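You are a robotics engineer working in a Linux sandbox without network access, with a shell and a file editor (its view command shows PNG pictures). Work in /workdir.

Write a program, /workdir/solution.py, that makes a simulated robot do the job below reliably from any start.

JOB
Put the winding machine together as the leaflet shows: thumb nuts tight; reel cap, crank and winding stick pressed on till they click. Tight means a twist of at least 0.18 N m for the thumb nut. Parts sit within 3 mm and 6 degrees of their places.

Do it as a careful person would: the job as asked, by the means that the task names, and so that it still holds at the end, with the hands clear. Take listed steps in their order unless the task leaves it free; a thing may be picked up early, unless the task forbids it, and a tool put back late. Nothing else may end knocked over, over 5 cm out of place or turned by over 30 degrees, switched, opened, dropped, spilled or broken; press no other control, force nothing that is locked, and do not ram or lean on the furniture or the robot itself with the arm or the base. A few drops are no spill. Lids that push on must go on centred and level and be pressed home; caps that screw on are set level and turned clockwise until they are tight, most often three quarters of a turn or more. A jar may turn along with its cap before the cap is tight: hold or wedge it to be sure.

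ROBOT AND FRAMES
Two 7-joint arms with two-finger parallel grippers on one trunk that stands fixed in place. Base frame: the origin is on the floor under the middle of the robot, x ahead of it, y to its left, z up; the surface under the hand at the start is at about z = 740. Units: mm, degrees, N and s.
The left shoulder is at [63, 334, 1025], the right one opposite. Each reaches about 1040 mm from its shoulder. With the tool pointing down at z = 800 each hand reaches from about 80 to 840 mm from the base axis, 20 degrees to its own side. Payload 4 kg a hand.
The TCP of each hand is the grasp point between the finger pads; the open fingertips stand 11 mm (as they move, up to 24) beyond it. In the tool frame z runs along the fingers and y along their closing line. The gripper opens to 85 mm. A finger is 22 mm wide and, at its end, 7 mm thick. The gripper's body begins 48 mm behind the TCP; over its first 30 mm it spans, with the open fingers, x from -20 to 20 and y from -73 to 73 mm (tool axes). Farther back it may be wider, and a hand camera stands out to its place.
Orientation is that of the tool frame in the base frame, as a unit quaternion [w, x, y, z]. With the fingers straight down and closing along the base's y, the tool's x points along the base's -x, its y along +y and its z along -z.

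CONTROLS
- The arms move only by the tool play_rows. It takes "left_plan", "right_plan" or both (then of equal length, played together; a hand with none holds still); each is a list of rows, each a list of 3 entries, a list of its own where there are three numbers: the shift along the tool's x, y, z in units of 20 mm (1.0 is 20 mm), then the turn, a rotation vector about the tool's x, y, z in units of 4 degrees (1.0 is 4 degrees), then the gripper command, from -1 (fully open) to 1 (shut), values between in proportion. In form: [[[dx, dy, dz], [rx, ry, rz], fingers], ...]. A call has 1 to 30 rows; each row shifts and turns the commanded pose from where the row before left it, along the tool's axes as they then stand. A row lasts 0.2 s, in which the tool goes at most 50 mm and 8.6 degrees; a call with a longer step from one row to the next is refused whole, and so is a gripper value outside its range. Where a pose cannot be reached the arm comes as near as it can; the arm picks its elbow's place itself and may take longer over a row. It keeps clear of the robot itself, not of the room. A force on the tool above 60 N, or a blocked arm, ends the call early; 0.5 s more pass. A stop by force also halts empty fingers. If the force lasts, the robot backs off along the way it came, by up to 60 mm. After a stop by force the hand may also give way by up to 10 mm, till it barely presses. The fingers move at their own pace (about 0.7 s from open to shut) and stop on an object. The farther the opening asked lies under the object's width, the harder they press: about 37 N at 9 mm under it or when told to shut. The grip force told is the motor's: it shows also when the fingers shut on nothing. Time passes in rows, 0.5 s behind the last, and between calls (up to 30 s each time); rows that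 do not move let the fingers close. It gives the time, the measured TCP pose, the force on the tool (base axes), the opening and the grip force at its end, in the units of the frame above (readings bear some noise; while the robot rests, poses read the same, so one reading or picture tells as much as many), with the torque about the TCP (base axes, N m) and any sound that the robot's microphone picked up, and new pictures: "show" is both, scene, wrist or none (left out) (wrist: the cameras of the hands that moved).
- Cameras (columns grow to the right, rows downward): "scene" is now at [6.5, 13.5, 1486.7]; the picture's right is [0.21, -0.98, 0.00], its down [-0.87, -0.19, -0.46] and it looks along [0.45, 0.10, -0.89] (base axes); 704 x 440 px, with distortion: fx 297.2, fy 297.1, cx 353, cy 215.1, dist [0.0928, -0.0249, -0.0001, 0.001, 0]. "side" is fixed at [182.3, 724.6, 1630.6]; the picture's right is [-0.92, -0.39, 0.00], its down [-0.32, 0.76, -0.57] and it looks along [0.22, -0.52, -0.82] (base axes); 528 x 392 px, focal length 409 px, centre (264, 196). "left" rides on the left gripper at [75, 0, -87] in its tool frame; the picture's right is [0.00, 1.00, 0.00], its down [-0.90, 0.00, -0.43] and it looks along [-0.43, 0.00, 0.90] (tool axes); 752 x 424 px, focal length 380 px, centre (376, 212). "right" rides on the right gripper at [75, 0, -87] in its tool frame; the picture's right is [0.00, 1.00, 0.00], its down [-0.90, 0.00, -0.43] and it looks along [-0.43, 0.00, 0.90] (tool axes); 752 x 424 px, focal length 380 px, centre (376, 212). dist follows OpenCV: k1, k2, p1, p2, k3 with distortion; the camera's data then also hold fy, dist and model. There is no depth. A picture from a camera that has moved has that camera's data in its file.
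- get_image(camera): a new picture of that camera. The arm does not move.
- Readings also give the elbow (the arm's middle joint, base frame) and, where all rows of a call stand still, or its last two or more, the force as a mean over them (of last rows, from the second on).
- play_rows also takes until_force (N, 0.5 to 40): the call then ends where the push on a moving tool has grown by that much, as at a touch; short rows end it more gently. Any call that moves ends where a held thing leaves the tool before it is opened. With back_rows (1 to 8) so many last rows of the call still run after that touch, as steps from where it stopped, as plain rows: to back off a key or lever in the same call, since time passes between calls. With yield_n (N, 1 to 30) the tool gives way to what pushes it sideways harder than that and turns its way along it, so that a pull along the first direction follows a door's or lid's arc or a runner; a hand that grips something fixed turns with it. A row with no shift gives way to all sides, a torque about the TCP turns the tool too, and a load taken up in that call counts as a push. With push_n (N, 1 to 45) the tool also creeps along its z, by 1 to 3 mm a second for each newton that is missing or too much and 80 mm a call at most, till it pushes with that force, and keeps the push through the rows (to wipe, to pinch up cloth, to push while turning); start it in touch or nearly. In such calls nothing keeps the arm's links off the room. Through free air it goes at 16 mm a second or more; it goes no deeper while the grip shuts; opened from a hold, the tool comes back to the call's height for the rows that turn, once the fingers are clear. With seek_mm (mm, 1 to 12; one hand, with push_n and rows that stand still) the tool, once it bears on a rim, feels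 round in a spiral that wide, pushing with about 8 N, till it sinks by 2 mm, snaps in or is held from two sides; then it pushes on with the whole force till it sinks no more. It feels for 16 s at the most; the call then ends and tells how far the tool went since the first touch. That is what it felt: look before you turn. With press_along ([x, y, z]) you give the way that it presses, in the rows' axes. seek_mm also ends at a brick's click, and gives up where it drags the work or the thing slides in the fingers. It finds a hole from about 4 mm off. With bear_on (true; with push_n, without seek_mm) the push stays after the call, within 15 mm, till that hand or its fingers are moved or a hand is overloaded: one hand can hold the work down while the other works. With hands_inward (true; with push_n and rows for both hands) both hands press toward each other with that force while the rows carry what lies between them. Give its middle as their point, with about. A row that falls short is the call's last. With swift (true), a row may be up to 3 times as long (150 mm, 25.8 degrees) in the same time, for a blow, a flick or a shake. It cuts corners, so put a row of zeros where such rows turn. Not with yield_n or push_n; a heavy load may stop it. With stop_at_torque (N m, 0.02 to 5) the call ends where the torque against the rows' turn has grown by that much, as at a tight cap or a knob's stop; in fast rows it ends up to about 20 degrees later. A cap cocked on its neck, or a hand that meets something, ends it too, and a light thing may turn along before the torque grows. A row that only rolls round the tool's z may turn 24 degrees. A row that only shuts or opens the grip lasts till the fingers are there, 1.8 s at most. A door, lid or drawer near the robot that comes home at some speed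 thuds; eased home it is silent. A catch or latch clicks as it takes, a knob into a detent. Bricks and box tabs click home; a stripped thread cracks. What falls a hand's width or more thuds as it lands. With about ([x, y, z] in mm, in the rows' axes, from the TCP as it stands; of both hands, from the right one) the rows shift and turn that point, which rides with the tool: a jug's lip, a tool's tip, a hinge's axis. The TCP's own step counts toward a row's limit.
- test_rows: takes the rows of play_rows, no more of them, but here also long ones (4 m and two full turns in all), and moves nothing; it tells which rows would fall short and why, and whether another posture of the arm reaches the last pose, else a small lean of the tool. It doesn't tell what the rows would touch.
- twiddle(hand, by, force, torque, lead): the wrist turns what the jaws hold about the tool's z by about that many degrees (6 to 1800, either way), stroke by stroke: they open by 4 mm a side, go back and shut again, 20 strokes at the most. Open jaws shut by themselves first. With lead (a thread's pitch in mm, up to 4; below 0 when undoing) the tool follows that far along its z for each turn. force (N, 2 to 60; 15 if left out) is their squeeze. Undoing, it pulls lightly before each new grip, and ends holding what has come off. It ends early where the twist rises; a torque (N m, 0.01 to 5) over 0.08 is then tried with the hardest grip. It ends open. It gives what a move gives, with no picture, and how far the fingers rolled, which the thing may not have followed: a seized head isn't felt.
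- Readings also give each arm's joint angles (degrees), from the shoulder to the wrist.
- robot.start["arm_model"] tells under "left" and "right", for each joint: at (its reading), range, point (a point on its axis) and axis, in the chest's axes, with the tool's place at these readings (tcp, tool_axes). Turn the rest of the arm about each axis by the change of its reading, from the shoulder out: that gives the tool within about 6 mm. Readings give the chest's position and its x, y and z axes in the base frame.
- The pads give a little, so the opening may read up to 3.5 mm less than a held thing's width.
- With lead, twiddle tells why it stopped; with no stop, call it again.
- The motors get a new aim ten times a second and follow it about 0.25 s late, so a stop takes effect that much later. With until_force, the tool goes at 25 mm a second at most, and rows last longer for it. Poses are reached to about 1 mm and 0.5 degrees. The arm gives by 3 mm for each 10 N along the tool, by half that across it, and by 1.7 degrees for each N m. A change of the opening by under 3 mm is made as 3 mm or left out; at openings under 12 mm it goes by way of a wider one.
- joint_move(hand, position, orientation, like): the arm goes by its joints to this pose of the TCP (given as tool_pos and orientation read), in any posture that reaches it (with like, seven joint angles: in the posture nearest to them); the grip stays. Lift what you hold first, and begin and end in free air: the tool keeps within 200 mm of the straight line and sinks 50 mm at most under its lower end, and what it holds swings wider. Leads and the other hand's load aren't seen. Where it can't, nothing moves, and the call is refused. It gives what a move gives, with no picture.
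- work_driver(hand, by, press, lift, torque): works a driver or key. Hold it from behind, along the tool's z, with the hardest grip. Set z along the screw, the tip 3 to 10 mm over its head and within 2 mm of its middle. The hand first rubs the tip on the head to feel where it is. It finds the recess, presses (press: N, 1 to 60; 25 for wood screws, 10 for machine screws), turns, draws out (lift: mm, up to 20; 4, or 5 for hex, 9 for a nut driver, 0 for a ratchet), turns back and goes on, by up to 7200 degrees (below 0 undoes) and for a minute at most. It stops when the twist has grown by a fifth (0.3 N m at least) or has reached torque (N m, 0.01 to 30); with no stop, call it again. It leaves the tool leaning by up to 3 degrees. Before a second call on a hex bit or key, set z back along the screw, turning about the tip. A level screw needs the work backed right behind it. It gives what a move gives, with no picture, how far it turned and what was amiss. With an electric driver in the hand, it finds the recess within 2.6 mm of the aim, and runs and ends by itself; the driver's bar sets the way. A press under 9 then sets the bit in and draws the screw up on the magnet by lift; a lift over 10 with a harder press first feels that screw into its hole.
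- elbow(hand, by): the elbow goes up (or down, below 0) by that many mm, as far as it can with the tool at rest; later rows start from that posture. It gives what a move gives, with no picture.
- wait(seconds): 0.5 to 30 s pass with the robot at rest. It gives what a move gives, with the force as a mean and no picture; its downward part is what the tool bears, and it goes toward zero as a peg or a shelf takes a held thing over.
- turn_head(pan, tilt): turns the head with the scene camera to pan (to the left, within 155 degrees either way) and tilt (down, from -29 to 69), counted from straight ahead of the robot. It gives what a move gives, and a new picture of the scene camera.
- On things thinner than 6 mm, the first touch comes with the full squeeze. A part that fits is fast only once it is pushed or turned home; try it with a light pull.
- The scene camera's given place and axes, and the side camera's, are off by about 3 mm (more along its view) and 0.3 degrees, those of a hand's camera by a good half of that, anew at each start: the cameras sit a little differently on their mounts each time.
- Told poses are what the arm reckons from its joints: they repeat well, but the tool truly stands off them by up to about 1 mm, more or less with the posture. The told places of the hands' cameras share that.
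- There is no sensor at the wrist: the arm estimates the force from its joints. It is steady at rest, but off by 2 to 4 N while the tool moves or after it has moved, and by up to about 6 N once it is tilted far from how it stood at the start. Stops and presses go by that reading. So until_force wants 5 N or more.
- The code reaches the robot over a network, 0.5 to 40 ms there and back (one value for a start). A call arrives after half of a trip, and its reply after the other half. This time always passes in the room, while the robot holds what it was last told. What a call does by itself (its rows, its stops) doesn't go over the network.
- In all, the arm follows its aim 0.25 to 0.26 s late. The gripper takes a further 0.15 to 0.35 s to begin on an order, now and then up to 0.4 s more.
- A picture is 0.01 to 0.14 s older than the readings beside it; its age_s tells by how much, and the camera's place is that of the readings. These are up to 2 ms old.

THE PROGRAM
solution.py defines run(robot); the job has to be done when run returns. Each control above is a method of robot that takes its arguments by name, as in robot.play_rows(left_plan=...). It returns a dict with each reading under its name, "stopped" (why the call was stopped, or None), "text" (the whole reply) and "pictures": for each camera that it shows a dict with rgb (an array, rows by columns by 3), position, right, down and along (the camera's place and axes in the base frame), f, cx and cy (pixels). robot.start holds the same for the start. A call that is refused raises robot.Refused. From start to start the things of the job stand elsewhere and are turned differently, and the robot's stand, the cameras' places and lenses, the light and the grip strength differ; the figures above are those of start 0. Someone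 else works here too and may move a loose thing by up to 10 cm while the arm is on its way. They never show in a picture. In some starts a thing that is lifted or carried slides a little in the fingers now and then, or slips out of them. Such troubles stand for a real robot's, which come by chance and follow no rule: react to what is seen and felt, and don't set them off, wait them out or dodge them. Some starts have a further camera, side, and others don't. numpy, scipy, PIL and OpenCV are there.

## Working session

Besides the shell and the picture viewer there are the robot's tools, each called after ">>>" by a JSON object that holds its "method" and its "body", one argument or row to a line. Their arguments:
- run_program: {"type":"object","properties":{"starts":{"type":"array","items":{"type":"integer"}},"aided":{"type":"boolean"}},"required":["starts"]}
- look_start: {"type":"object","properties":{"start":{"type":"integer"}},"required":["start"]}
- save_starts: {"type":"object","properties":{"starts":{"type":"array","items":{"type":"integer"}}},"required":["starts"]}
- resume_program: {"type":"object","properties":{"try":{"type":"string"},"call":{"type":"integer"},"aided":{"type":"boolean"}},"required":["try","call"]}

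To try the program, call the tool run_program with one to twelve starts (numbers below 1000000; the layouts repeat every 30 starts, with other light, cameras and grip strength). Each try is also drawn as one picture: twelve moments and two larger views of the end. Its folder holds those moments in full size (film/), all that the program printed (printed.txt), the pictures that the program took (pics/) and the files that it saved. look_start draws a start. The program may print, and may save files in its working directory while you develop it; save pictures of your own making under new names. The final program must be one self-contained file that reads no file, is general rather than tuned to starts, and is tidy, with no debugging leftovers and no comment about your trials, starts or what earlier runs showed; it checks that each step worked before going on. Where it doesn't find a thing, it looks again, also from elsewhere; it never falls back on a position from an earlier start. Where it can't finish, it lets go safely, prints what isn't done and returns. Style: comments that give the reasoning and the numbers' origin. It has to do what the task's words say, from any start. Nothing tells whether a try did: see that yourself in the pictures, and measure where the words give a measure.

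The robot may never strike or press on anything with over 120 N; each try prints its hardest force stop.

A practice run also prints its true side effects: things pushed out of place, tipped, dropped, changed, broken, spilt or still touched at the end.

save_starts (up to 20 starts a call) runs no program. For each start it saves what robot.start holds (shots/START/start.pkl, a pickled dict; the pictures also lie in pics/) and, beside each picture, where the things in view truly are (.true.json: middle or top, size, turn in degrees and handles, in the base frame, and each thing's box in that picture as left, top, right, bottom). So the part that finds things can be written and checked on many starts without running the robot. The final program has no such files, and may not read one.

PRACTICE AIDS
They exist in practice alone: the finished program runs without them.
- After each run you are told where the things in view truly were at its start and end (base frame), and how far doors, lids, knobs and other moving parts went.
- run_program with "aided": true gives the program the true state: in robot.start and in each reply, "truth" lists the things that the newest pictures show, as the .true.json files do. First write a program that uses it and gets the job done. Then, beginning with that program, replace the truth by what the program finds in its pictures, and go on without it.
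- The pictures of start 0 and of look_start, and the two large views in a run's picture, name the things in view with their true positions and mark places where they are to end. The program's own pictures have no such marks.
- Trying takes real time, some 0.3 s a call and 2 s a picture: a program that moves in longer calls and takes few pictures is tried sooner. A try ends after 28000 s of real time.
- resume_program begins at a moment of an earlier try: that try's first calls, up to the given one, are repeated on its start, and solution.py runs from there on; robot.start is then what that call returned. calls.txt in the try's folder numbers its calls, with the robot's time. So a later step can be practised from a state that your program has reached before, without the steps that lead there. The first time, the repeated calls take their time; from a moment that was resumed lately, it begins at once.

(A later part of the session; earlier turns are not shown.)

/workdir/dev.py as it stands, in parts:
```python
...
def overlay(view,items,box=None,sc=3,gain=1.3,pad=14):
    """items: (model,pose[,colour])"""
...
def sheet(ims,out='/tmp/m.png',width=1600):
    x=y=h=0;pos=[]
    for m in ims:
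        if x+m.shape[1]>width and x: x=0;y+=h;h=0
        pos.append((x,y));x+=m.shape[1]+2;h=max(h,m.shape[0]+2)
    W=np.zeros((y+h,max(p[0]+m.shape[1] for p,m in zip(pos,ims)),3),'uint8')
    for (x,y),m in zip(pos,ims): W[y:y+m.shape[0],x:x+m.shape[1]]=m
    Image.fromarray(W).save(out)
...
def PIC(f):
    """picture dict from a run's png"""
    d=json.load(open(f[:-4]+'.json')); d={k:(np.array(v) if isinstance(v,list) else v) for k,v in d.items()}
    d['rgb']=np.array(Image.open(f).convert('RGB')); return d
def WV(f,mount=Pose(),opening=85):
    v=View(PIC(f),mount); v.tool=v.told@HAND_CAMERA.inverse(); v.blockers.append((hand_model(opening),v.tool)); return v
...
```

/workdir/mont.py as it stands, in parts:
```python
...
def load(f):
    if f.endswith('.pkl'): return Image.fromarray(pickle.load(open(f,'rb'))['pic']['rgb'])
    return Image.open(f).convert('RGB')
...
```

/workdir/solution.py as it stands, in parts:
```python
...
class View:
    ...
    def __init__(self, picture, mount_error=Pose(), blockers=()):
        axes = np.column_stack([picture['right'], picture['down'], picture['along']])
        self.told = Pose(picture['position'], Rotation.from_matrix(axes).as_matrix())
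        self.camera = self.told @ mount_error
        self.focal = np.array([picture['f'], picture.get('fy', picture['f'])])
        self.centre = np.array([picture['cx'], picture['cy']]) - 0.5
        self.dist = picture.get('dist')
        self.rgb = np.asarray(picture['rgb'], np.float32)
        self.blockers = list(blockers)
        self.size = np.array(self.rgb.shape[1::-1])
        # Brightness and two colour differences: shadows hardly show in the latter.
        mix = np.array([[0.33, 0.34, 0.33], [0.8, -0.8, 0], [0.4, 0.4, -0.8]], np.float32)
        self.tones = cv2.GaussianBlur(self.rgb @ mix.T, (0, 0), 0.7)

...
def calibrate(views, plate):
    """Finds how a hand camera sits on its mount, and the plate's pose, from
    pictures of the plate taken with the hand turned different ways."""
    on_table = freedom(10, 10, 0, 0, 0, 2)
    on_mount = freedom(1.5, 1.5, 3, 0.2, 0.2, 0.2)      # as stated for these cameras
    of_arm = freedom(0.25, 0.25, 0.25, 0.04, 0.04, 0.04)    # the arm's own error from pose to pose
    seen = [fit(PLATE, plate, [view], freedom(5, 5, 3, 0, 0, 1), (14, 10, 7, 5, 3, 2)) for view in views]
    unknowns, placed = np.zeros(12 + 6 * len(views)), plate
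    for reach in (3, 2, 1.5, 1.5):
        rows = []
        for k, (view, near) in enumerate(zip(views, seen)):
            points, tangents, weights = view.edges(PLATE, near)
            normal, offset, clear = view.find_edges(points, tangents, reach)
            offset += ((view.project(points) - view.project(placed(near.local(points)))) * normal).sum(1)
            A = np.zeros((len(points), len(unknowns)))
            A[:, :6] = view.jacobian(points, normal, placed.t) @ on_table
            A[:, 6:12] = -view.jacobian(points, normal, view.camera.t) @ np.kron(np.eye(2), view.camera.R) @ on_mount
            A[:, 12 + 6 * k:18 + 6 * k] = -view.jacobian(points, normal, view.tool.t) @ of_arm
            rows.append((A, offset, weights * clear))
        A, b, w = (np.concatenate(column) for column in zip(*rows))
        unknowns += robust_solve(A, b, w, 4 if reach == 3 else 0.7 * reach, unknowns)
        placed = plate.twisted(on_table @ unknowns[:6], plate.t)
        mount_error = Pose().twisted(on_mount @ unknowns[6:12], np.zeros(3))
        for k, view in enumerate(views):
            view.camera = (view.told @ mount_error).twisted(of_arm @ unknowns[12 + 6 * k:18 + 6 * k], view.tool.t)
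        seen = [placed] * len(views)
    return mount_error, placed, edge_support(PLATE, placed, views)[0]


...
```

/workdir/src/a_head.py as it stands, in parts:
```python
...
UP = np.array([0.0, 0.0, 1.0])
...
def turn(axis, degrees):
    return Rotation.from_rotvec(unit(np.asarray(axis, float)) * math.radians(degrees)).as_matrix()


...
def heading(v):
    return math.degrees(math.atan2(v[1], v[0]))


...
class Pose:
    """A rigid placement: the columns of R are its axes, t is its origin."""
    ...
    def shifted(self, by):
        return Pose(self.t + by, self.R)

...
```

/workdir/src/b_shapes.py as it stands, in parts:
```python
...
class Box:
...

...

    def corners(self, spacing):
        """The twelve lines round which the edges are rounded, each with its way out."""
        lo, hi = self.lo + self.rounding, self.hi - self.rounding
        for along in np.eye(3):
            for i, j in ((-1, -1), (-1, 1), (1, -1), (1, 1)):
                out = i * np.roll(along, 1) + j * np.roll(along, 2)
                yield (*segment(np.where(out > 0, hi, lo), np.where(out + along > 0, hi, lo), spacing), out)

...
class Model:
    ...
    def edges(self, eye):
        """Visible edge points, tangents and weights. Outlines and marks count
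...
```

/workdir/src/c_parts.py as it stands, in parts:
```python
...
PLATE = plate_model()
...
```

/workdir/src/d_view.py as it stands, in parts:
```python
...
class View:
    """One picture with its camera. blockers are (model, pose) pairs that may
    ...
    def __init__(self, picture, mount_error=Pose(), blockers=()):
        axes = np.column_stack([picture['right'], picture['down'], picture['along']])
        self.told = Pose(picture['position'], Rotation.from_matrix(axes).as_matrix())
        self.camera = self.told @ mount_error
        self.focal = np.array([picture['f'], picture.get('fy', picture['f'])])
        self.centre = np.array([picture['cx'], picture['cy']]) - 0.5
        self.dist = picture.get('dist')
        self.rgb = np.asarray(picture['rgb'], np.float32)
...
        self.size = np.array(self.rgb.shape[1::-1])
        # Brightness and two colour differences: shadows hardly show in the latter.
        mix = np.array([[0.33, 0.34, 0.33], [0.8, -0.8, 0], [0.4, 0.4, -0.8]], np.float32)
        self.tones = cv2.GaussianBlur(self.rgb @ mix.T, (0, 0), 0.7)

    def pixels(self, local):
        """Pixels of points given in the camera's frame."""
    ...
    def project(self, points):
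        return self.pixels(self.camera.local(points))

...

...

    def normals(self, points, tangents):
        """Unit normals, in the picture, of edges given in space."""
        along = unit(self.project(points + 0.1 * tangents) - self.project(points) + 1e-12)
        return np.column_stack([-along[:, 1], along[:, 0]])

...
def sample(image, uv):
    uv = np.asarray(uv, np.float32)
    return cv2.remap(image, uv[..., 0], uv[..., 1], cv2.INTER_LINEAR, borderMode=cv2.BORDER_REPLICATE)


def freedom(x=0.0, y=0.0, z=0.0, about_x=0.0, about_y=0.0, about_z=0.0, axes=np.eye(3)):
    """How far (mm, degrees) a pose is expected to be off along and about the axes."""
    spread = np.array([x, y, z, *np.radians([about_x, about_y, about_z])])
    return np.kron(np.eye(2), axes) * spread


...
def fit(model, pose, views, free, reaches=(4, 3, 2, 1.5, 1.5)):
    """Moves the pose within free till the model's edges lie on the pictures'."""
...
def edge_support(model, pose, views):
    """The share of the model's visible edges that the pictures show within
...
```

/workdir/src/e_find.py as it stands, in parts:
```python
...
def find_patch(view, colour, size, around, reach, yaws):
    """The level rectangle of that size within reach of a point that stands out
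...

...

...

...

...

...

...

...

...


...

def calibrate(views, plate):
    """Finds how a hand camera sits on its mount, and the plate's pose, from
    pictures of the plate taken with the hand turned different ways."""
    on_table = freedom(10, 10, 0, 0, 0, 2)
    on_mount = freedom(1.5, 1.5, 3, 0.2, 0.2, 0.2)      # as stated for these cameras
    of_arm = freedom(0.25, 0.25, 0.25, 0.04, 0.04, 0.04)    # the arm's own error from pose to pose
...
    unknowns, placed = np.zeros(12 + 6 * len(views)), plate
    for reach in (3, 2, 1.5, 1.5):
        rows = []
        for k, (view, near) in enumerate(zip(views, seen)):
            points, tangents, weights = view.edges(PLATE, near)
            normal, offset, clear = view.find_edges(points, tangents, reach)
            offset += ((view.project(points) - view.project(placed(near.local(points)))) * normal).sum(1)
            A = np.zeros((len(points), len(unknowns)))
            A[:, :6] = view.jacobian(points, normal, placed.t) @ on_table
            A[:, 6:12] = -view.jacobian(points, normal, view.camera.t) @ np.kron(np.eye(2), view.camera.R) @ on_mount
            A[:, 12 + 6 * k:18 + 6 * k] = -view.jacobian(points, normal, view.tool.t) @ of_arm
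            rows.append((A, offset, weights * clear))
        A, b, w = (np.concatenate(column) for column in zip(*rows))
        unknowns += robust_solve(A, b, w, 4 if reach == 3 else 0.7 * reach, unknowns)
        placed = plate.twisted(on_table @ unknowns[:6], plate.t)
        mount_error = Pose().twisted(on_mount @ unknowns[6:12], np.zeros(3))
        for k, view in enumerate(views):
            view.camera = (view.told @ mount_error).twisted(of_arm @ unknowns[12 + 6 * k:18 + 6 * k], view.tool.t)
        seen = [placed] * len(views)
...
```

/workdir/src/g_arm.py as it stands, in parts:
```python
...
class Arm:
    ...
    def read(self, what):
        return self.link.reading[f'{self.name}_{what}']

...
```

>>> {"method": "run_program", "body": {
  "starts": [33,36,40,42,47,48,53,54],
  "aided": true
}}

```text
start 33: the program ran to its end; ended at 49 s after 31 calls; force stops 0; side effects: none; picture: runs/009_start33/film.png
truly, at the start (base frame, mm): drive wheel middle [628.0, -471.0, 768.0], turned -87.0 degrees; idler wheel middle [623.0, -392.0, 752.0], turned -87.0 degrees; spindle wheel middle [619.0, -322.0, 768.0], turned -87.0 degrees; spacer sleeve middle [617.0, 385.0, 750.0], turned 97.0 degrees; spacer sleeve middle [759.0, 128.0, 755.0], turned -88.0 degrees; bridge bar middle [713.0, -392.0, 761.0], turned -87.0 degrees; tension disc middle [692.0, 186.0, 749.0], turned -88.0 degrees; tension disc middle [694.0, 126.0, 749.0], turned -88.0 degrees; tension spring middle [634.0, 123.0, 753.0], turned -88.0 degrees; strip reel middle [734.0, 277.0, 758.0], turned -88.0 degrees; guide roller middle [588.0, 366.0, 750.0], turned -178.0 degrees; thumb nut middle [562.0, 242.0, 752.0], turned 151.0 degrees; thumb nut middle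 [572.0, 181.0, 752.0], turned -88.0 degrees; thumb nut middle [574.0, 121.0, 752.0], turned -88.0 degrees; reel cap middle [654.0, 274.0, 753.0], turned -88.0 degrees; hand crank middle [517.0, -419.0, 754.0], turned 18.0 degrees
truly, at the end (base frame, mm): drive wheel middle [628.0, -471.0, 768.0], turned -87.0 degrees; idler wheel middle [623.0, -392.0, 752.0], turned -87.0 degrees; spindle wheel middle [619.0, -322.0, 768.0], turned -87.0 degrees; spacer sleeve middle [617.0, 385.0, 750.0], turned 97.0 degrees; spacer sleeve middle [759.0, 128.0, 755.0], turned -88.0 degrees; bridge bar middle [713.0, -392.0, 761.0], turned -87.0 degrees; tension disc middle [692.0, 186.0, 749.0], turned -88.0 degrees; tension disc middle [694.0, 126.0, 749.0], turned -88.0 degrees; tension spring middle [634.0, 123.0, 753.0], turned -88.0 degrees; strip reel middle [734.0, 277.0, 758.0], turned -88.0 degrees; guide roller middle [588.0, 366.0, 750.0], turned -178.0 degrees; thumb nut middle [562.0, 242.0, 752.0], turned 151.0 degrees; thumb nut middle [572.0, 181.0, 752.0], turned -88.0 degrees; thumb nut middle [574.0, 121.0, 752.0], turned -88.0 degrees; reel cap middle [654.0, 274.0, 753.0], turned -88.0 degrees; hand crank middle [517.0, -419.0, 754.0], turned 18.0 degrees
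wall 4977 5044

start 36: the program ran to its end; ended at 51 s after 31 calls; force stops 0; side effects: none; picture: runs/009_start36/film.png
truly, at the start (base frame, mm): drive wheel middle [492.0, -365.0, 768.0], turned -90.0 degrees; idler wheel middle [377.0, -277.0, 752.0], turned -158.0 degrees; spindle wheel middle [492.0, -215.0, 768.0], turned -90.0 degrees; spacer sleeve middle [580.0, 284.0, 755.0], turned -91.0 degrees; spacer sleeve middle [579.0, 224.0, 755.0], turned -91.0 degrees; bridge bar middle [582.0, -290.0, 761.0], turned -90.0 degrees; tension disc middle [515.0, 285.0, 749.0], turned -91.0 degrees; tension disc middle [514.0, 225.0, 749.0], turned -91.0 degrees; tension spring middle [454.0, 226.0, 753.0], turned -91.0 degrees; strip reel middle [561.0, 375.0, 758.0], turned -91.0 degrees; guide roller middle [455.0, 286.0, 757.0], turned -91.0 degrees; thumb nut middle [371.0, 403.0, 752.0], turned -165.0 degrees; thumb nut middle [408.0, 470.0, 747.0], turned 171.0 degrees; thumb nut middle [394.0, 226.0, 752.0], turned -91.0 degrees; reel cap middle [461.0, 466.0, 748.0], turned 73.0 degrees; hand crank middle [401.0, -438.0, 749.0], turned -175.0 degrees
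truly, at the end (base frame, mm): drive wheel middle [492.0, -365.0, 768.0], turned -90.0 degrees; idler wheel middle [377.0, -277.0, 752.0], turned -158.0 degrees; spindle wheel middle [492.0, -215.0, 768.0], turned -90.0 degrees; spacer sleeve middle [580.0, 284.0, 755.0], turned -91.0 degrees; spacer sleeve middle [579.0, 224.0, 755.0], turned -91.0 degrees; bridge bar middle [582.0, -290.0, 761.0], turned -90.0 degrees; tension disc middle [515.0, 285.0, 749.0], turned -91.0 degrees; tension disc middle [514.0, 225.0, 749.0], turned -91.0 degrees; tension spring middle [454.0, 226.0, 753.0], turned -91.0 degrees; strip reel middle [561.0, 375.0, 758.0], turned -91.0 degrees; guide roller middle [455.0, 286.0, 757.0], turned -91.0 degrees; thumb nut middle [371.0, 403.0, 752.0], turned -165.0 degrees; thumb nut middle [408.0, 470.0, 747.0], turned 171.0 degrees; thumb nut middle [394.0, 226.0, 752.0], turned -91.0 degrees; reel cap middle [461.0, 466.0, 748.0], turned 73.0 degrees; hand crank middle [401.0, -438.0, 749.0], turned -175.0 degrees
wall 4977 5044

start 40: the program ran to its end; ended at 47 s after 31 calls; force stops 0; side effects: none; picture: runs/009_start40/film.png
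truly, at the start (base frame, mm): drive wheel middle [542.0, -365.0, 768.0], turned -90.0 degrees; idler wheel middle [526.0, -448.0, 747.0], turned 100.0 degrees; spindle wheel middle [542.0, -215.0, 768.0], turned -90.0 degrees; spacer sleeve middle [632.0, 290.0, 755.0], turned -90.0 degrees; spacer sleeve middle [632.0, 230.0, 755.0], turned -90.0 degrees; bridge bar middle [632.0, -290.0, 761.0], turned -90.0 degrees; tension disc middle [667.0, 484.0, 744.0], turned 11.0 degrees; tension disc middle [567.0, 230.0, 749.0], turned -90.0 degrees; tension spring middle [507.0, 230.0, 753.0], turned -90.0 degrees; strip reel middle [521.0, 468.0, 753.0], turned 50.0 degrees; guide roller middle [448.0, 399.0, 757.0], turned 11.0 degrees; thumb nut middle [447.0, 350.0, 752.0], turned -90.0 degrees; thumb nut middle [447.0, 290.0, 752.0], turned -90.0 degrees; thumb nut middle [447.0, 230.0, 752.0], turned -90.0 degrees; reel cap middle [532.0, 380.0, 753.0], turned -90.0 degrees; hand crank middle [418.0, -330.0, 754.0], turned -81.0 degrees
truly, at the end (base frame, mm): drive wheel middle [542.0, -365.0, 768.0], turned -90.0 degrees; idler wheel middle [526.0, -448.0, 747.0], turned 100.0 degrees; spindle wheel middle [542.0, -215.0, 768.0], turned -90.0 degrees; spacer sleeve middle [632.0, 290.0, 755.0], turned -90.0 degrees; spacer sleeve middle [632.0, 230.0, 755.0], turned -90.0 degrees; bridge bar middle [632.0, -290.0, 761.0], turned -90.0 degrees; tension disc middle [667.0, 484.0, 744.0], turned 11.0 degrees; tension disc middle [567.0, 230.0, 749.0], turned -90.0 degrees; tension spring middle [507.0, 230.0, 753.0], turned -90.0 degrees; strip reel middle [521.0, 468.0, 753.0], turned 50.0 degrees; guide roller middle [448.0, 399.0, 757.0], turned 11.0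 degrees; thumb nut middle [447.0, 350.0, 752.0], turned -90.0 degrees; thumb nut middle [447.0, 290.0, 752.0], turned -90.0 degrees; thumb nut middle [447.0, 230.0, 752.0], turned -90.0 degrees; reel cap middle [532.0, 380.0, 753.0], turned -90.0 degrees; hand crank middle [418.0, -330.0, 754.0], turned -81.0 degrees
wall 4958 5019

start 42: the program ran to its end; ended at 59 s after 31 calls; force stops 0; side effects: none; picture: runs/009_start42/film.png
truly, at the start (base frame, mm): drive wheel middle [434.0, -435.0, 768.0], turned -93.0 degrees; idler wheel middle [326.0, -343.0, 752.0], turned -141.0 degrees; spindle wheel middle [443.0, -286.0, 768.0], turned -93.0 degrees; spacer sleeve middle [327.0, 260.0, 755.0], turned 83.0 degrees; spacer sleeve middle [532.0, 180.0, 755.0], turned -90.0 degrees; bridge bar middle [528.0, -366.0, 761.0], turned -93.0 degrees; tension disc middle [467.0, 240.0, 749.0], turned -90.0 degrees; tension disc middle [467.0, 180.0, 749.0], turned -90.0 degrees; tension spring middle [407.0, 180.0, 753.0], turned -90.0 degrees; strip reel middle [570.0, 431.0, 753.0], turned 149.0 degrees; guide roller middle [483.0, 420.0, 752.0], turned 113.0 degrees; thumb nut middle [328.0, 336.0, 752.0], turned -144.0 degrees; thumb nut middle [369.0, 418.0, 747.0], turned -83.0 degrees; thumb nut middle [347.0, 180.0, 752.0], turned -90.0 degrees; reel cap middle [432.0, 330.0, 753.0], turned -90.0 degrees; hand crank middle [328.0, -422.0, 754.0], turned 43.0 degrees
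truly, at the end (base frame, mm): drive wheel middle [434.0, -435.0, 768.0], turned -93.0 degrees; idler wheel middle [326.0, -343.0, 752.0], turned -141.0 degrees; spindle wheel middle [443.0, -286.0, 768.0], turned -93.0 degrees; spacer sleeve middle [327.0, 260.0, 755.0], turned 83.0 degrees; spacer sleeve middle [532.0, 180.0, 755.0], turned -90.0 degrees; bridge bar middle [528.0, -366.0, 761.0], turned -93.0 degrees; tension disc middle [467.0, 240.0, 749.0], turned -90.0 degrees; tension disc middle [467.0, 180.0, 749.0], turned -90.0 degrees; tension spring middle [407.0, 180.0, 753.0], turned -90.0 degrees; strip reel middle [570.0, 431.0, 753.0], turned 149.0 degrees; guide roller middle [483.0, 420.0, 752.0], turned 113.0 degrees; thumb nut middle [328.0, 336.0, 752.0], turned -144.0 degrees; thumb nut middle [369.0, 418.0, 747.0], turned -83.0 degrees; thumb nut middle [347.0, 180.0, 752.0], turned -90.0 degrees; reel cap middle [432.0, 330.0, 753.0], turned -90.0 degrees; hand crank middle [328.0, -422.0, 754.0], turned 43.0 degrees
wall 4978 5055

start 47: the program ran to its end; ended at 58 s after 31 calls; force stops 0; side effects: none; picture: runs/009_start47/film.png
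truly, at the start (base frame, mm): drive wheel middle [458.0, -350.0, 763.0], turned 89.0 degrees; idler wheel middle [484.0, -174.0, 752.0], turned -89.0 degrees; spindle wheel middle [482.0, -104.0, 768.0], turned -89.0 degrees; spacer sleeve middle [587.0, 379.0, 755.0], turned -89.0 degrees; spacer sleeve middle [587.0, 319.0, 755.0], turned -89.0 degrees; bridge bar middle [574.0, -177.0, 761.0], turned -89.0 degrees; tension disc middle [522.0, 378.0, 749.0], turned -89.0 degrees; tension disc middle [522.0, 318.0, 749.0], turned -89.0 degrees; tension spring middle [462.0, 317.0, 753.0], turned -89.0 degrees; strip reel middle [415.0, 582.0, 753.0], turned -129.0 degrees; guide roller middle [462.0, 377.0, 757.0], turned -89.0 degrees; thumb nut middle [393.0, 508.0, 752.0], turned -51.0 degrees; thumb nut middle [396.0, 393.0, 752.0], turned -170.0 degrees; thumb nut middle [402.0, 316.0, 752.0], turned -89.0 degrees; reel cap middle [406.0, 447.0, 753.0], turned -5.0 degrees; hand crank middle [376.0, -248.0, 755.0], turned 62.0 degrees
truly, at the end (base frame, mm): drive wheel middle [458.0, -350.0, 763.0], turned 89.0 degrees; idler wheel middle [484.0, -174.0, 752.0], turned -89.0 degrees; spindle wheel middle [482.0, -104.0, 768.0], turned -89.0 degrees; spacer sleeve middle [587.0, 379.0, 755.0], turned -89.0 degrees; spacer sleeve middle [587.0, 319.0, 755.0], turned -89.0 degrees; bridge bar middle [574.0, -177.0, 761.0], turned -89.0 degrees; tension disc middle [522.0, 378.0, 749.0], turned -89.0 degrees; tension disc middle [522.0, 318.0, 749.0], turned -89.0 degrees; tension spring middle [462.0, 317.0, 753.0], turned -89.0 degrees; strip reel middle [415.0, 582.0, 753.0], turned -129.0 degrees; guide roller middle [462.0, 377.0, 757.0], turned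 -89.0 degrees; thumb nut middle [393.0, 508.0, 752.0], turned -51.0 degrees; thumb nut middle [396.0, 393.0, 752.0], turned -170.0 degrees; thumb nut middle [402.0, 316.0, 752.0], turned -89.0 degrees; reel cap middle [406.0, 447.0, 753.0], turned -5.0 degrees; hand crank middle [376.0, -248.0, 755.0], turned 62.0 degrees
wall 4979 5055

start 48: the program ran to its end; ended at 49 s after 31 calls; force stops 0; side effects: none; picture: runs/009_start48/film.png
truly, at the start (base frame, mm): drive wheel middle [642.0, -415.0, 768.0], turned -90.0 degrees; idler wheel middle [522.0, -415.0, 752.0], turned -160.0 degrees; spindle wheel middle [642.0, -265.0, 768.0], turned -90.0 degrees; spacer sleeve middle [732.0, 240.0, 755.0], turned -90.0 degrees; spacer sleeve middle [732.0, 180.0, 755.0], turned -90.0 degrees; bridge bar middle [732.0, -340.0, 761.0], turned -90.0 degrees; tension disc middle [667.0, 240.0, 749.0], turned -90.0 degrees; tension disc middle [667.0, 180.0, 749.0], turned -90.0 degrees; tension spring middle [607.0, 180.0, 753.0], turned -90.0 degrees; strip reel middle [736.0, 427.0, 753.0], turned 124.0 degrees; guide roller middle [521.0, 414.0, 752.0], turned -141.0 degrees; thumb nut middle [519.0, 324.0, 752.0], turned 89.0 degrees; thumb nut middle [543.0, 267.0, 752.0], turned -167.0 degrees; thumb nut middle [547.0, 180.0, 752.0], turned -90.0 degrees; reel cap middle [653.0, 430.0, 748.0], turned 153.0 degrees; hand crank middle [604.0, -498.0, 749.0], turned 162.0 degrees
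truly, at the end (base frame, mm): drive wheel middle [642.0, -415.0, 768.0], turned -90.0 degrees; idler wheel middle [522.0, -415.0, 752.0], turned -160.0 degrees; spindle wheel middle [642.0, -265.0, 768.0], turned -90.0 degrees; spacer sleeve middle [732.0, 240.0, 755.0], turned -90.0 degrees; spacer sleeve middle [732.0, 180.0, 755.0], turned -90.0 degrees; bridge bar middle [732.0, -340.0, 761.0], turned -90.0 degrees; tension disc middle [667.0, 240.0, 749.0], turned -90.0 degrees; tension disc middle [667.0, 180.0, 749.0], turned -90.0 degrees; tension spring middle [607.0, 180.0, 753.0], turned -90.0 degrees; strip reel middle [736.0, 427.0, 753.0], turned 124.0 degrees; guide roller middle [521.0, 414.0, 752.0], turned -141.0 degrees; thumb nut middle [519.0, 324.0, 752.0], turned 89.0 degrees; thumb nut middle [543.0, 267.0, 752.0], turned -167.0 degrees; thumb nut middle [547.0, 180.0, 752.0], turned -90.0 degrees; reel cap middle [653.0, 430.0, 748.0], turned 153.0 degrees; hand crank middle [604.0, -498.0, 749.0], turned 162.0 degrees
wall 4958 5020

start 53: the program ran to its end; ended at 57 s after 31 calls; force stops 0; side effects: none; picture: runs/009_start53/film.png
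truly, at the start (base frame, mm): drive wheel middle [586.0, -366.0, 768.0], turned -86.0 degrees; idler wheel middle [481.0, -402.0, 752.0], turned -107.0 degrees; spindle wheel middle [576.0, -216.0, 768.0], turned -86.0 degrees; spacer sleeve middle [682.0, 290.0, 755.0], turned -90.0 degrees; spacer sleeve middle [682.0, 230.0, 755.0], turned -90.0 degrees; bridge bar middle [671.0, -286.0, 761.0], turned -86.0 degrees; tension disc middle [675.0, 483.0, 744.0], turned 27.0 degrees; tension disc middle [617.0, 230.0, 749.0], turned -90.0 degrees; tension spring middle [557.0, 230.0, 753.0], turned -90.0 degrees; strip reel middle [662.0, 380.0, 758.0], turned -90.0 degrees; guide roller middle [491.0, 333.0, 757.0], turned 17.0 degrees; thumb nut middle [604.0, 485.0, 747.0], turned -87.0 degrees; thumb nut middle [505.0, 480.0, 747.0], turned -51.0 degrees; thumb nut middle [497.0, 230.0, 752.0], turned -90.0 degrees; reel cap middle [582.0, 380.0, 753.0], turned -90.0 degrees; hand crank middle [492.0, -313.0, 763.0], turned -86.0 degrees
truly, at the end (base frame, mm): drive wheel middle [586.0, -366.0, 768.0], turned -86.0 degrees; idler wheel middle [481.0, -402.0, 752.0], turned -107.0 degrees; spindle wheel middle [576.0, -216.0, 768.0], turned -86.0 degrees; spacer sleeve middle [682.0, 290.0, 755.0], turned -90.0 degrees; spacer sleeve middle [682.0, 230.0, 755.0], turned -90.0 degrees; bridge bar middle [671.0, -286.0, 761.0], turned -86.0 degrees; tension disc middle [675.0, 483.0, 744.0], turned 27.0 degrees; tension disc middle [617.0, 230.0, 749.0], turned -90.0 degrees; tension spring middle [557.0, 230.0, 753.0], turned -90.0 degrees; strip reel middle [662.0, 380.0, 758.0], turned -90.0 degrees; guide roller middle [491.0, 333.0, 757.0], turned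 17.0 degrees; thumb nut middle [604.0, 485.0, 747.0], turned -87.0 degrees; thumb nut middle [505.0, 480.0, 747.0], turned -51.0 degrees; thumb nut middle [497.0, 230.0, 752.0], turned -90.0 degrees; reel cap middle [582.0, 380.0, 753.0], turned -90.0 degrees; hand crank middle [492.0, -313.0, 763.0], turned -86.0 degrees
wall 4958 5030

start 54: the program ran to its end; ended at 49 s after 31 calls; force stops 0; side effects: none; picture: runs/009_start54/film.png
truly, at the start (base frame, mm): drive wheel middle [528.0, -382.0, 768.0], turned -96.0 degrees; idler wheel middle [413.0, -378.0, 752.0], turned -136.0 degrees; spindle wheel middle [544.0, -233.0, 768.0], turned -96.0 degrees; spacer sleeve middle [632.0, 290.0, 755.0], turned -90.0 degrees; spacer sleeve middle [632.0, 230.0, 755.0], turned -90.0 degrees; bridge bar middle [626.0, -317.0, 761.0], turned -96.0 degrees; tension disc middle [567.0, 290.0, 749.0], turned -90.0 degrees; tension disc middle [567.0, 230.0, 749.0], turned -90.0 degrees; tension spring middle [507.0, 230.0, 753.0], turned -90.0 degrees; strip reel middle [612.0, 380.0, 758.0], turned -90.0 degrees; guide roller middle [623.0, 482.0, 752.0], turned -120.0 degrees; thumb nut middle [418.0, 352.0, 752.0], turned -102.0 degrees; thumb nut middle [447.0, 290.0, 752.0], turned -90.0 degrees; thumb nut middle [447.0, 230.0, 752.0], turned -90.0 degrees; reel cap middle [451.0, 424.0, 753.0], turned -88.0 degrees; hand crank middle [445.0, -315.0, 763.0], turned -96.0 degrees
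truly, at the end (base frame, mm): drive wheel middle [528.0, -382.0, 768.0], turned -96.0 degrees; idler wheel middle [413.0, -378.0, 752.0], turned -136.0 degrees; spindle wheel middle [544.0, -233.0, 768.0], turned -96.0 degrees; spacer sleeve middle [632.0, 290.0, 755.0], turned -90.0 degrees; spacer sleeve middle [632.0, 230.0, 755.0], turned -90.0 degrees; bridge bar middle [626.0, -317.0, 761.0], turned -96.0 degrees; tension disc middle [567.0, 290.0, 749.0], turned -90.0 degrees; tension disc middle [567.0, 230.0, 749.0], turned -90.0 degrees; tension spring middle [507.0, 230.0, 753.0], turned -90.0 degrees; strip reel middle [612.0, 380.0, 758.0], turned -90.0 degrees; guide roller middle [623.0, 482.0, 752.0], turned -120.0 degrees; thumb nut middle [418.0, 352.0, 752.0], turned -102.0 degrees; thumb nut middle [447.0, 290.0, 752.0], turned -90.0 degrees; thumb nut middle [447.0, 230.0, 752.0], turned -90.0 degrees; reel cap middle [451.0, 424.0, 753.0], turned -88.0 degrees; hand crank middle [445.0, -315.0, 763.0], turned -96.0 degrees
wall 4958 5018
```

```bash
cd /workdir
python3 - <<'E'
s=open('/workdir/src/e_find.py').read()
a=s.index('def calibrate(')
new='''class Sweep:
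    """Pictures of an area, laid onto level planes at several heights over its
    floor. What truly lies at a plane's height falls on the same spot in all
    the pictures, so a shape's plan can be tried everywhere at once."""

    CELL, LAYER = 1.5, 4.0      # mm

    def __init__(self, views, lo, hi, floor):
        self.views, self.lo, self.layers = views, np.array(lo[:2], float), {}
        counts = np.ceil((np.array(hi[:2]) - self.lo) / self.CELL).astype(int)
        ticks = [start + (np.arange(2 * n) - 0.5) * self.CELL / 2 for start, n in zip(self.lo, counts)]
        plan = np.stack(np.meshgrid(*ticks), -1)
        self.ground = np.concatenate([plan, floor(plan)[..., None]], -1).astype(np.float32)
        self.shape = tuple(counts[::-1])

    def coarse(self, image):
        return cv2.resize(image, self.shape[::-1], interpolation=cv2.INTER_AREA)

    def layer(self, k):
        """The mean edge field (clearness, turned by twice the edge's angle) and
        the mean colour in plane k."""
        if k not in self.layers:
            total, weight = np.zeros((*self.shape, 5), np.float32), np.zeros(self.shape, np.float32)
            for view in self.views:
                uv = view.project(self.ground + k * self.LAYER * UP)
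                tones = sample(view.tones, uv)
                gx, gy = (cv2.Sobel(tones, -1, i, 1 - i) / (4 * (tones[..., :1] + 15)) for i in (1, 0))
                field = np.stack([(gx * gx - gy * gy).sum(-1), 2 * (gx * gy).sum(-1)], -1)
                field /= (gx * gx + gy * gy).sum(-1, keepdims=True) + 0.09 ** 2
                seen = self.coarse(sample(view.open_area(), uv)) > 0.99
                total += self.coarse(np.concatenate([field, sample(view.rgb, uv)], -1)) * seen[..., None]
                weight += seen
            self.layers[k] = total / np.maximum(weight, 1)[..., None]
        return self.layers[k]

    def gather(self, points, maps):
        """For each cell, the mean over the points of maps(i, k): the map for
        point i in its plane k, read at that point's offset."""
        total, (rows, columns) = np.zeros(self.shape, np.float32), self.shape
        for i, point in enumerate(points):
            dx, dy = np.round(point[:2] / self.CELL).astype(int)
            if abs(dx) < columns and abs(dy) < rows:
                total[max(-dy, 0):rows - max(dy, 0), max(-dx, 0):columns - max(dx, 0)] += maps(
                    i, round(point[2] / self.LAYER))[max(dy, 0):rows + min(dy, 0), max(dx, 0):columns + min(dx, 0)]
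        return total / len(points)

    def edge_score(self, model, stance, most=90):
        """How well the model's edges, seen from above, match at each cell."""
        points, tangents, weights = model.edges(stance.local(stance(model.middle) + 1000 * UP))
        points, tangents = stance(points), tangents @ stance.R.T
        keep = np.flatnonzero(np.abs(tangents[:, 2]) < 0.7)
        keep = keep[np.linspace(0, len(keep) - 1, min(most, len(keep))).astype(int)]
        twice = 2 * np.arctan2(tangents[keep, 1], tangents[keep, 0])
        wanted = (-np.column_stack([np.cos(twice), np.sin(twice)]) * weights[keep, None]).astype(np.float32)
        return self.gather(points[keep], lambda i, k: self.layer(k)[..., :2] @ wanted[i]) / weights[keep].mean()

    def place(self, cell):
        return np.array([*(self.lo + self.CELL * np.array(cell[::-1])), self.ground[2 * cell[0], 2 * cell[1], 2]])


def locate(model, guess, views, reach=25, turns=range(-4, 5)):
    """Searches round a rough, level pose for a large thing, then fits it."""
    corners = guess(model.skin)
    sweep = Sweep(views, corners.min(0) - reach, corners.max(0) + reach,
                  lambda plan: np.full(plan.shape[:-1], guess.t[2]))
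    near = np.linalg.norm(sweep.ground[::2, ::2] - guess.t, axis=-1) < reach
    found = []
    for degrees in turns:
        stance = Pose(R=turn(UP, degrees) @ guess.R)
        score = np.where(near, sweep.edge_score(model, stance, 300), -1)
        found.append((score.max(), stance.shifted(sweep.place(np.unravel_index(score.argmax(), score.shape)))))
    return fit(model, max(found, key=lambda f: f[0])[1], views, freedom(3, 3, 3, 0, 0, 1), (6, 4, 3, 2, 1.5))


'''
s=s[:a]+new+s[a:]
s=s.replace("seen = [fit(PLATE, plate, [view], freedom(5, 5, 3, 0, 0, 1), (14, 10, 7, 5, 3, 2)) for view in views]","seen = [locate(PLATE, plate, [view]) for view in views]")
s=s.replace("return mount_error, placed, edge_support(PLATE, placed, views)[0]","return mount_error, placed, min(edge_support(PLATE, placed, [view])[0] for view in views)")
open('/workdir/src/e_find.py','w').write(s)
s=open('/workdir/src/d_view.py').read()
s=s.replace('''    def normals(self''','''    def open_area(self):
        """1 for the pixels that show the room, 0 for the border and the hand."""
        if self.mask is None:
            self.mask = np.pad(np.ones(self.size[::-1] - 4, np.float32), 2)
            for model, pose in self.blockers[:1]:
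                for solid in model.solids:
                    local = self.camera.local(pose(solid.vertices()))
                    if local[:, 2].max() > 40:
                        local[:, 2] = np.maximum(local[:, 2], 10)
                        cv2.fillConvexPoly(self.mask, cv2.convexHull(self.pixels(local).astype(np.int32)), 0)
        return self.mask

    def normals(self''')
s=s.replace("self.blockers = list(blockers)","self.blockers, self.mask = list(blockers), None")
open('/workdir/src/d_view.py','w').write(s)
s=open('/workdir/src/b_shapes.py').read()
s=s.replace('''    def corners(self''','''    def vertices(self):
        return np.stack(np.meshgrid(*zip(self.lo, self.hi)), -1).reshape(-1, 3)

    def corners(self''')
open('/workdir/src/b_shapes.py','w').write(s)
E
cat > t_cal.py <<'E'
from dev import *
for run in sorted(glob.glob('runs/00[789]_*')):
    d=PIC(f'{run}/pics/000_scene.png'); sv=View(d); c=pickle.load(open(f'{run}/cal.pkl','rb'))
    p,_=find_patch(sv,greenness,(280,130),(560,0,750),350,range(-120,-59,3)); o=f'{run[5:]} {p.t[:2]}'
    for hand in ('left','right'):
        V=[WV(f) for f in sorted(glob.glob(f'{run}/pics/*_{hand}.png'))[1:4]]
        t=time.time(); m,pl,s=calibrate(V,p); o+=f' | {m.t.round(1)} {pl.t[:2].round(1)} {heading(pl.R[:,0]):.2f} {s:.2f} {time.time()-t:.0f}s'
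        c[hand]['mount']=(m.t,m.R); c[hand]['plate']=(pl.t,pl.R)
    pickle.dump(c,open(f'{run}/cal.pkl','wb')); print(o)
sheet([(V[0].rgb*(.4+.6*V[0].open_area()[...,None])).astype('uint8')])
E
python3 t_cal.py
```

```text
007_start1 [674. -39.] | [0.  1.  0.3] [677.  -40.2] -90.02 0.83 2s | [-1.8  0.   0.4] [675.  -40.2] -89.79 0.82 3s
007_start5 [620.  63.] | [-1.7  4.4  1.8] [626.8  59.4] -90.01 0.78 2s | [ 0.4  1.2 -2.1] [627.1  61.4] -89.94 0.84 2s
007_start8 [521. 108.] | [-1.7  1.2  5.8] [526.9 110.4] -89.84 0.81 2s | [ 0.3 -1.4 -2.7] [527.1 110.9] -90.13 0.83 2s
008_start16 [518.   3.] | [1.6 1.5 2.8] [526.8   9.2] -90.27 0.80 2s | [-0.1 -0.5 -3.7] [525.6   9.2] -90.01 0.81 2s
009_start33 [668. -90.] | [ 2.7 -0.1 -1.5] [676.8 -90.3] -89.97 0.82 2s | [ 1.2  0.2 -0.6] [677.4 -90.9] -90.11 0.82 2s
009_start36 [530.   9.] | [-0.5  1.8  1. ] [526.8   8.8] -90.13 0.76 2s | [0.4 0.3 2.6] [527.8  10.7] -89.90 0.81 2s
009_start40 [578.  15.] | [-1.2  0.9 -3.1] [577.7  10.3] -89.88 0.84 2s | [ 1.1 -0.  -3.8] [576.8  10.5] -89.88 0.52 2s
009_start42 [470. -42.] | [-2.  -0.5  2.3] [477.2 -40.5] -89.99 0.84 2s | [-0.   0.2 -2.7] [477.4 -41.3] -89.99 0.80 2s
009_start47 [521. 111.] | [ 1.2 -0.  -1.2] [527.3 109.9] -89.85 0.77 2s | [ 1.  -1.4 -4.4] [526.5 110.7] -90.22 0.83 2s
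009_start48 [671. -30.] | [-0.   0.7 -1.7] [677.6 -39.5] -89.86 0.79 2s | [ 1.1  0.8 -0.7] [677.9 -39.6] -89.83 0.82 2s
009_start53 [623.   3.] | [ 0.2  0.3 -2.2] [626.6  10. ] -89.74 0.79 2s | [ 0.1 -1.  -1.4] [628.2   8.4] -90.02 0.84 3s
009_start54 [572.   9.] | [-0.7  1.   5.4] [577.3   9.5] -89.86 0.77 2s | [ 0.6  1.  -0.2] [576.3   9.1] -89.92 0.84 3s
```

View /tmp/m.png

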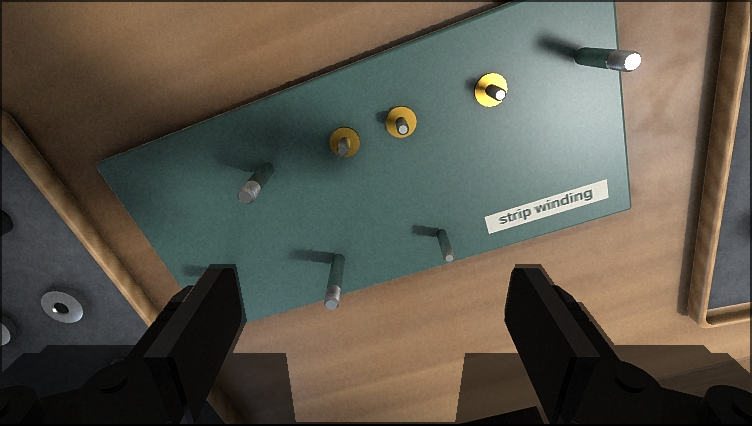

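```bash
cd /workdir; cat > t_1.py <<'E'
from dev import *
run='runs/009_start40'; c=pickle.load(open(f'{run}/cal.pkl','rb'))
V=[WV(f) for f in sorted(glob.glob(f'{run}/pics/*_right.png'))[1:4]]
print([locate(PLATE,Pose(*c['plate0']),[v]).t for v in V])
m,pl,s=calibrate(V,Pose(*c['plate0'])); print([edge_support(PLATE,pl,[v]) for v in V])
sheet([overlay(v,[(PLATE,pl)],(0,0,752,424),1,1.0) for v in V])
E
python3 t_1.py; tail -22 runs/009_start40/calls.txt | tr '\n' ' '
```

```text
[array([577.82790764,  13.04570902, 749.29393931]), array([575.36040152,   9.28921304, 745.5245522 ]), array([577.22828465,   9.67709342, 745.554095  ])]
[(np.float64(0.5178045474800457), np.float64(761.0)), (np.float64(0.8144998135545249), np.float64(660.0)), (np.float64(0.8395259672534897), np.float64(757.0))]
10 20.8 s get_image 11 22.5 s play_rows 12 22.5 s get_image 13 24.3 s play_rows 14 24.3 s get_image 15 26.0 s play_rows 16 26.0 s get_image 17 27.9 s play_rows 18 31.9 s play_rows 19 31.9 s get_image 20 35.5 s play_rows 21 35.5 s get_image 22 39.0 s play_rows 23 39.0 s get_image 24 42.1 s play_rows 25 42.1 s get_image 26 43.8 s play_rows 27 43.8 s get_image 28 45.6 s play_rows 29 45.6 s get_image 30 47.3 s play_rows 31 47.3 s get_image 
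```

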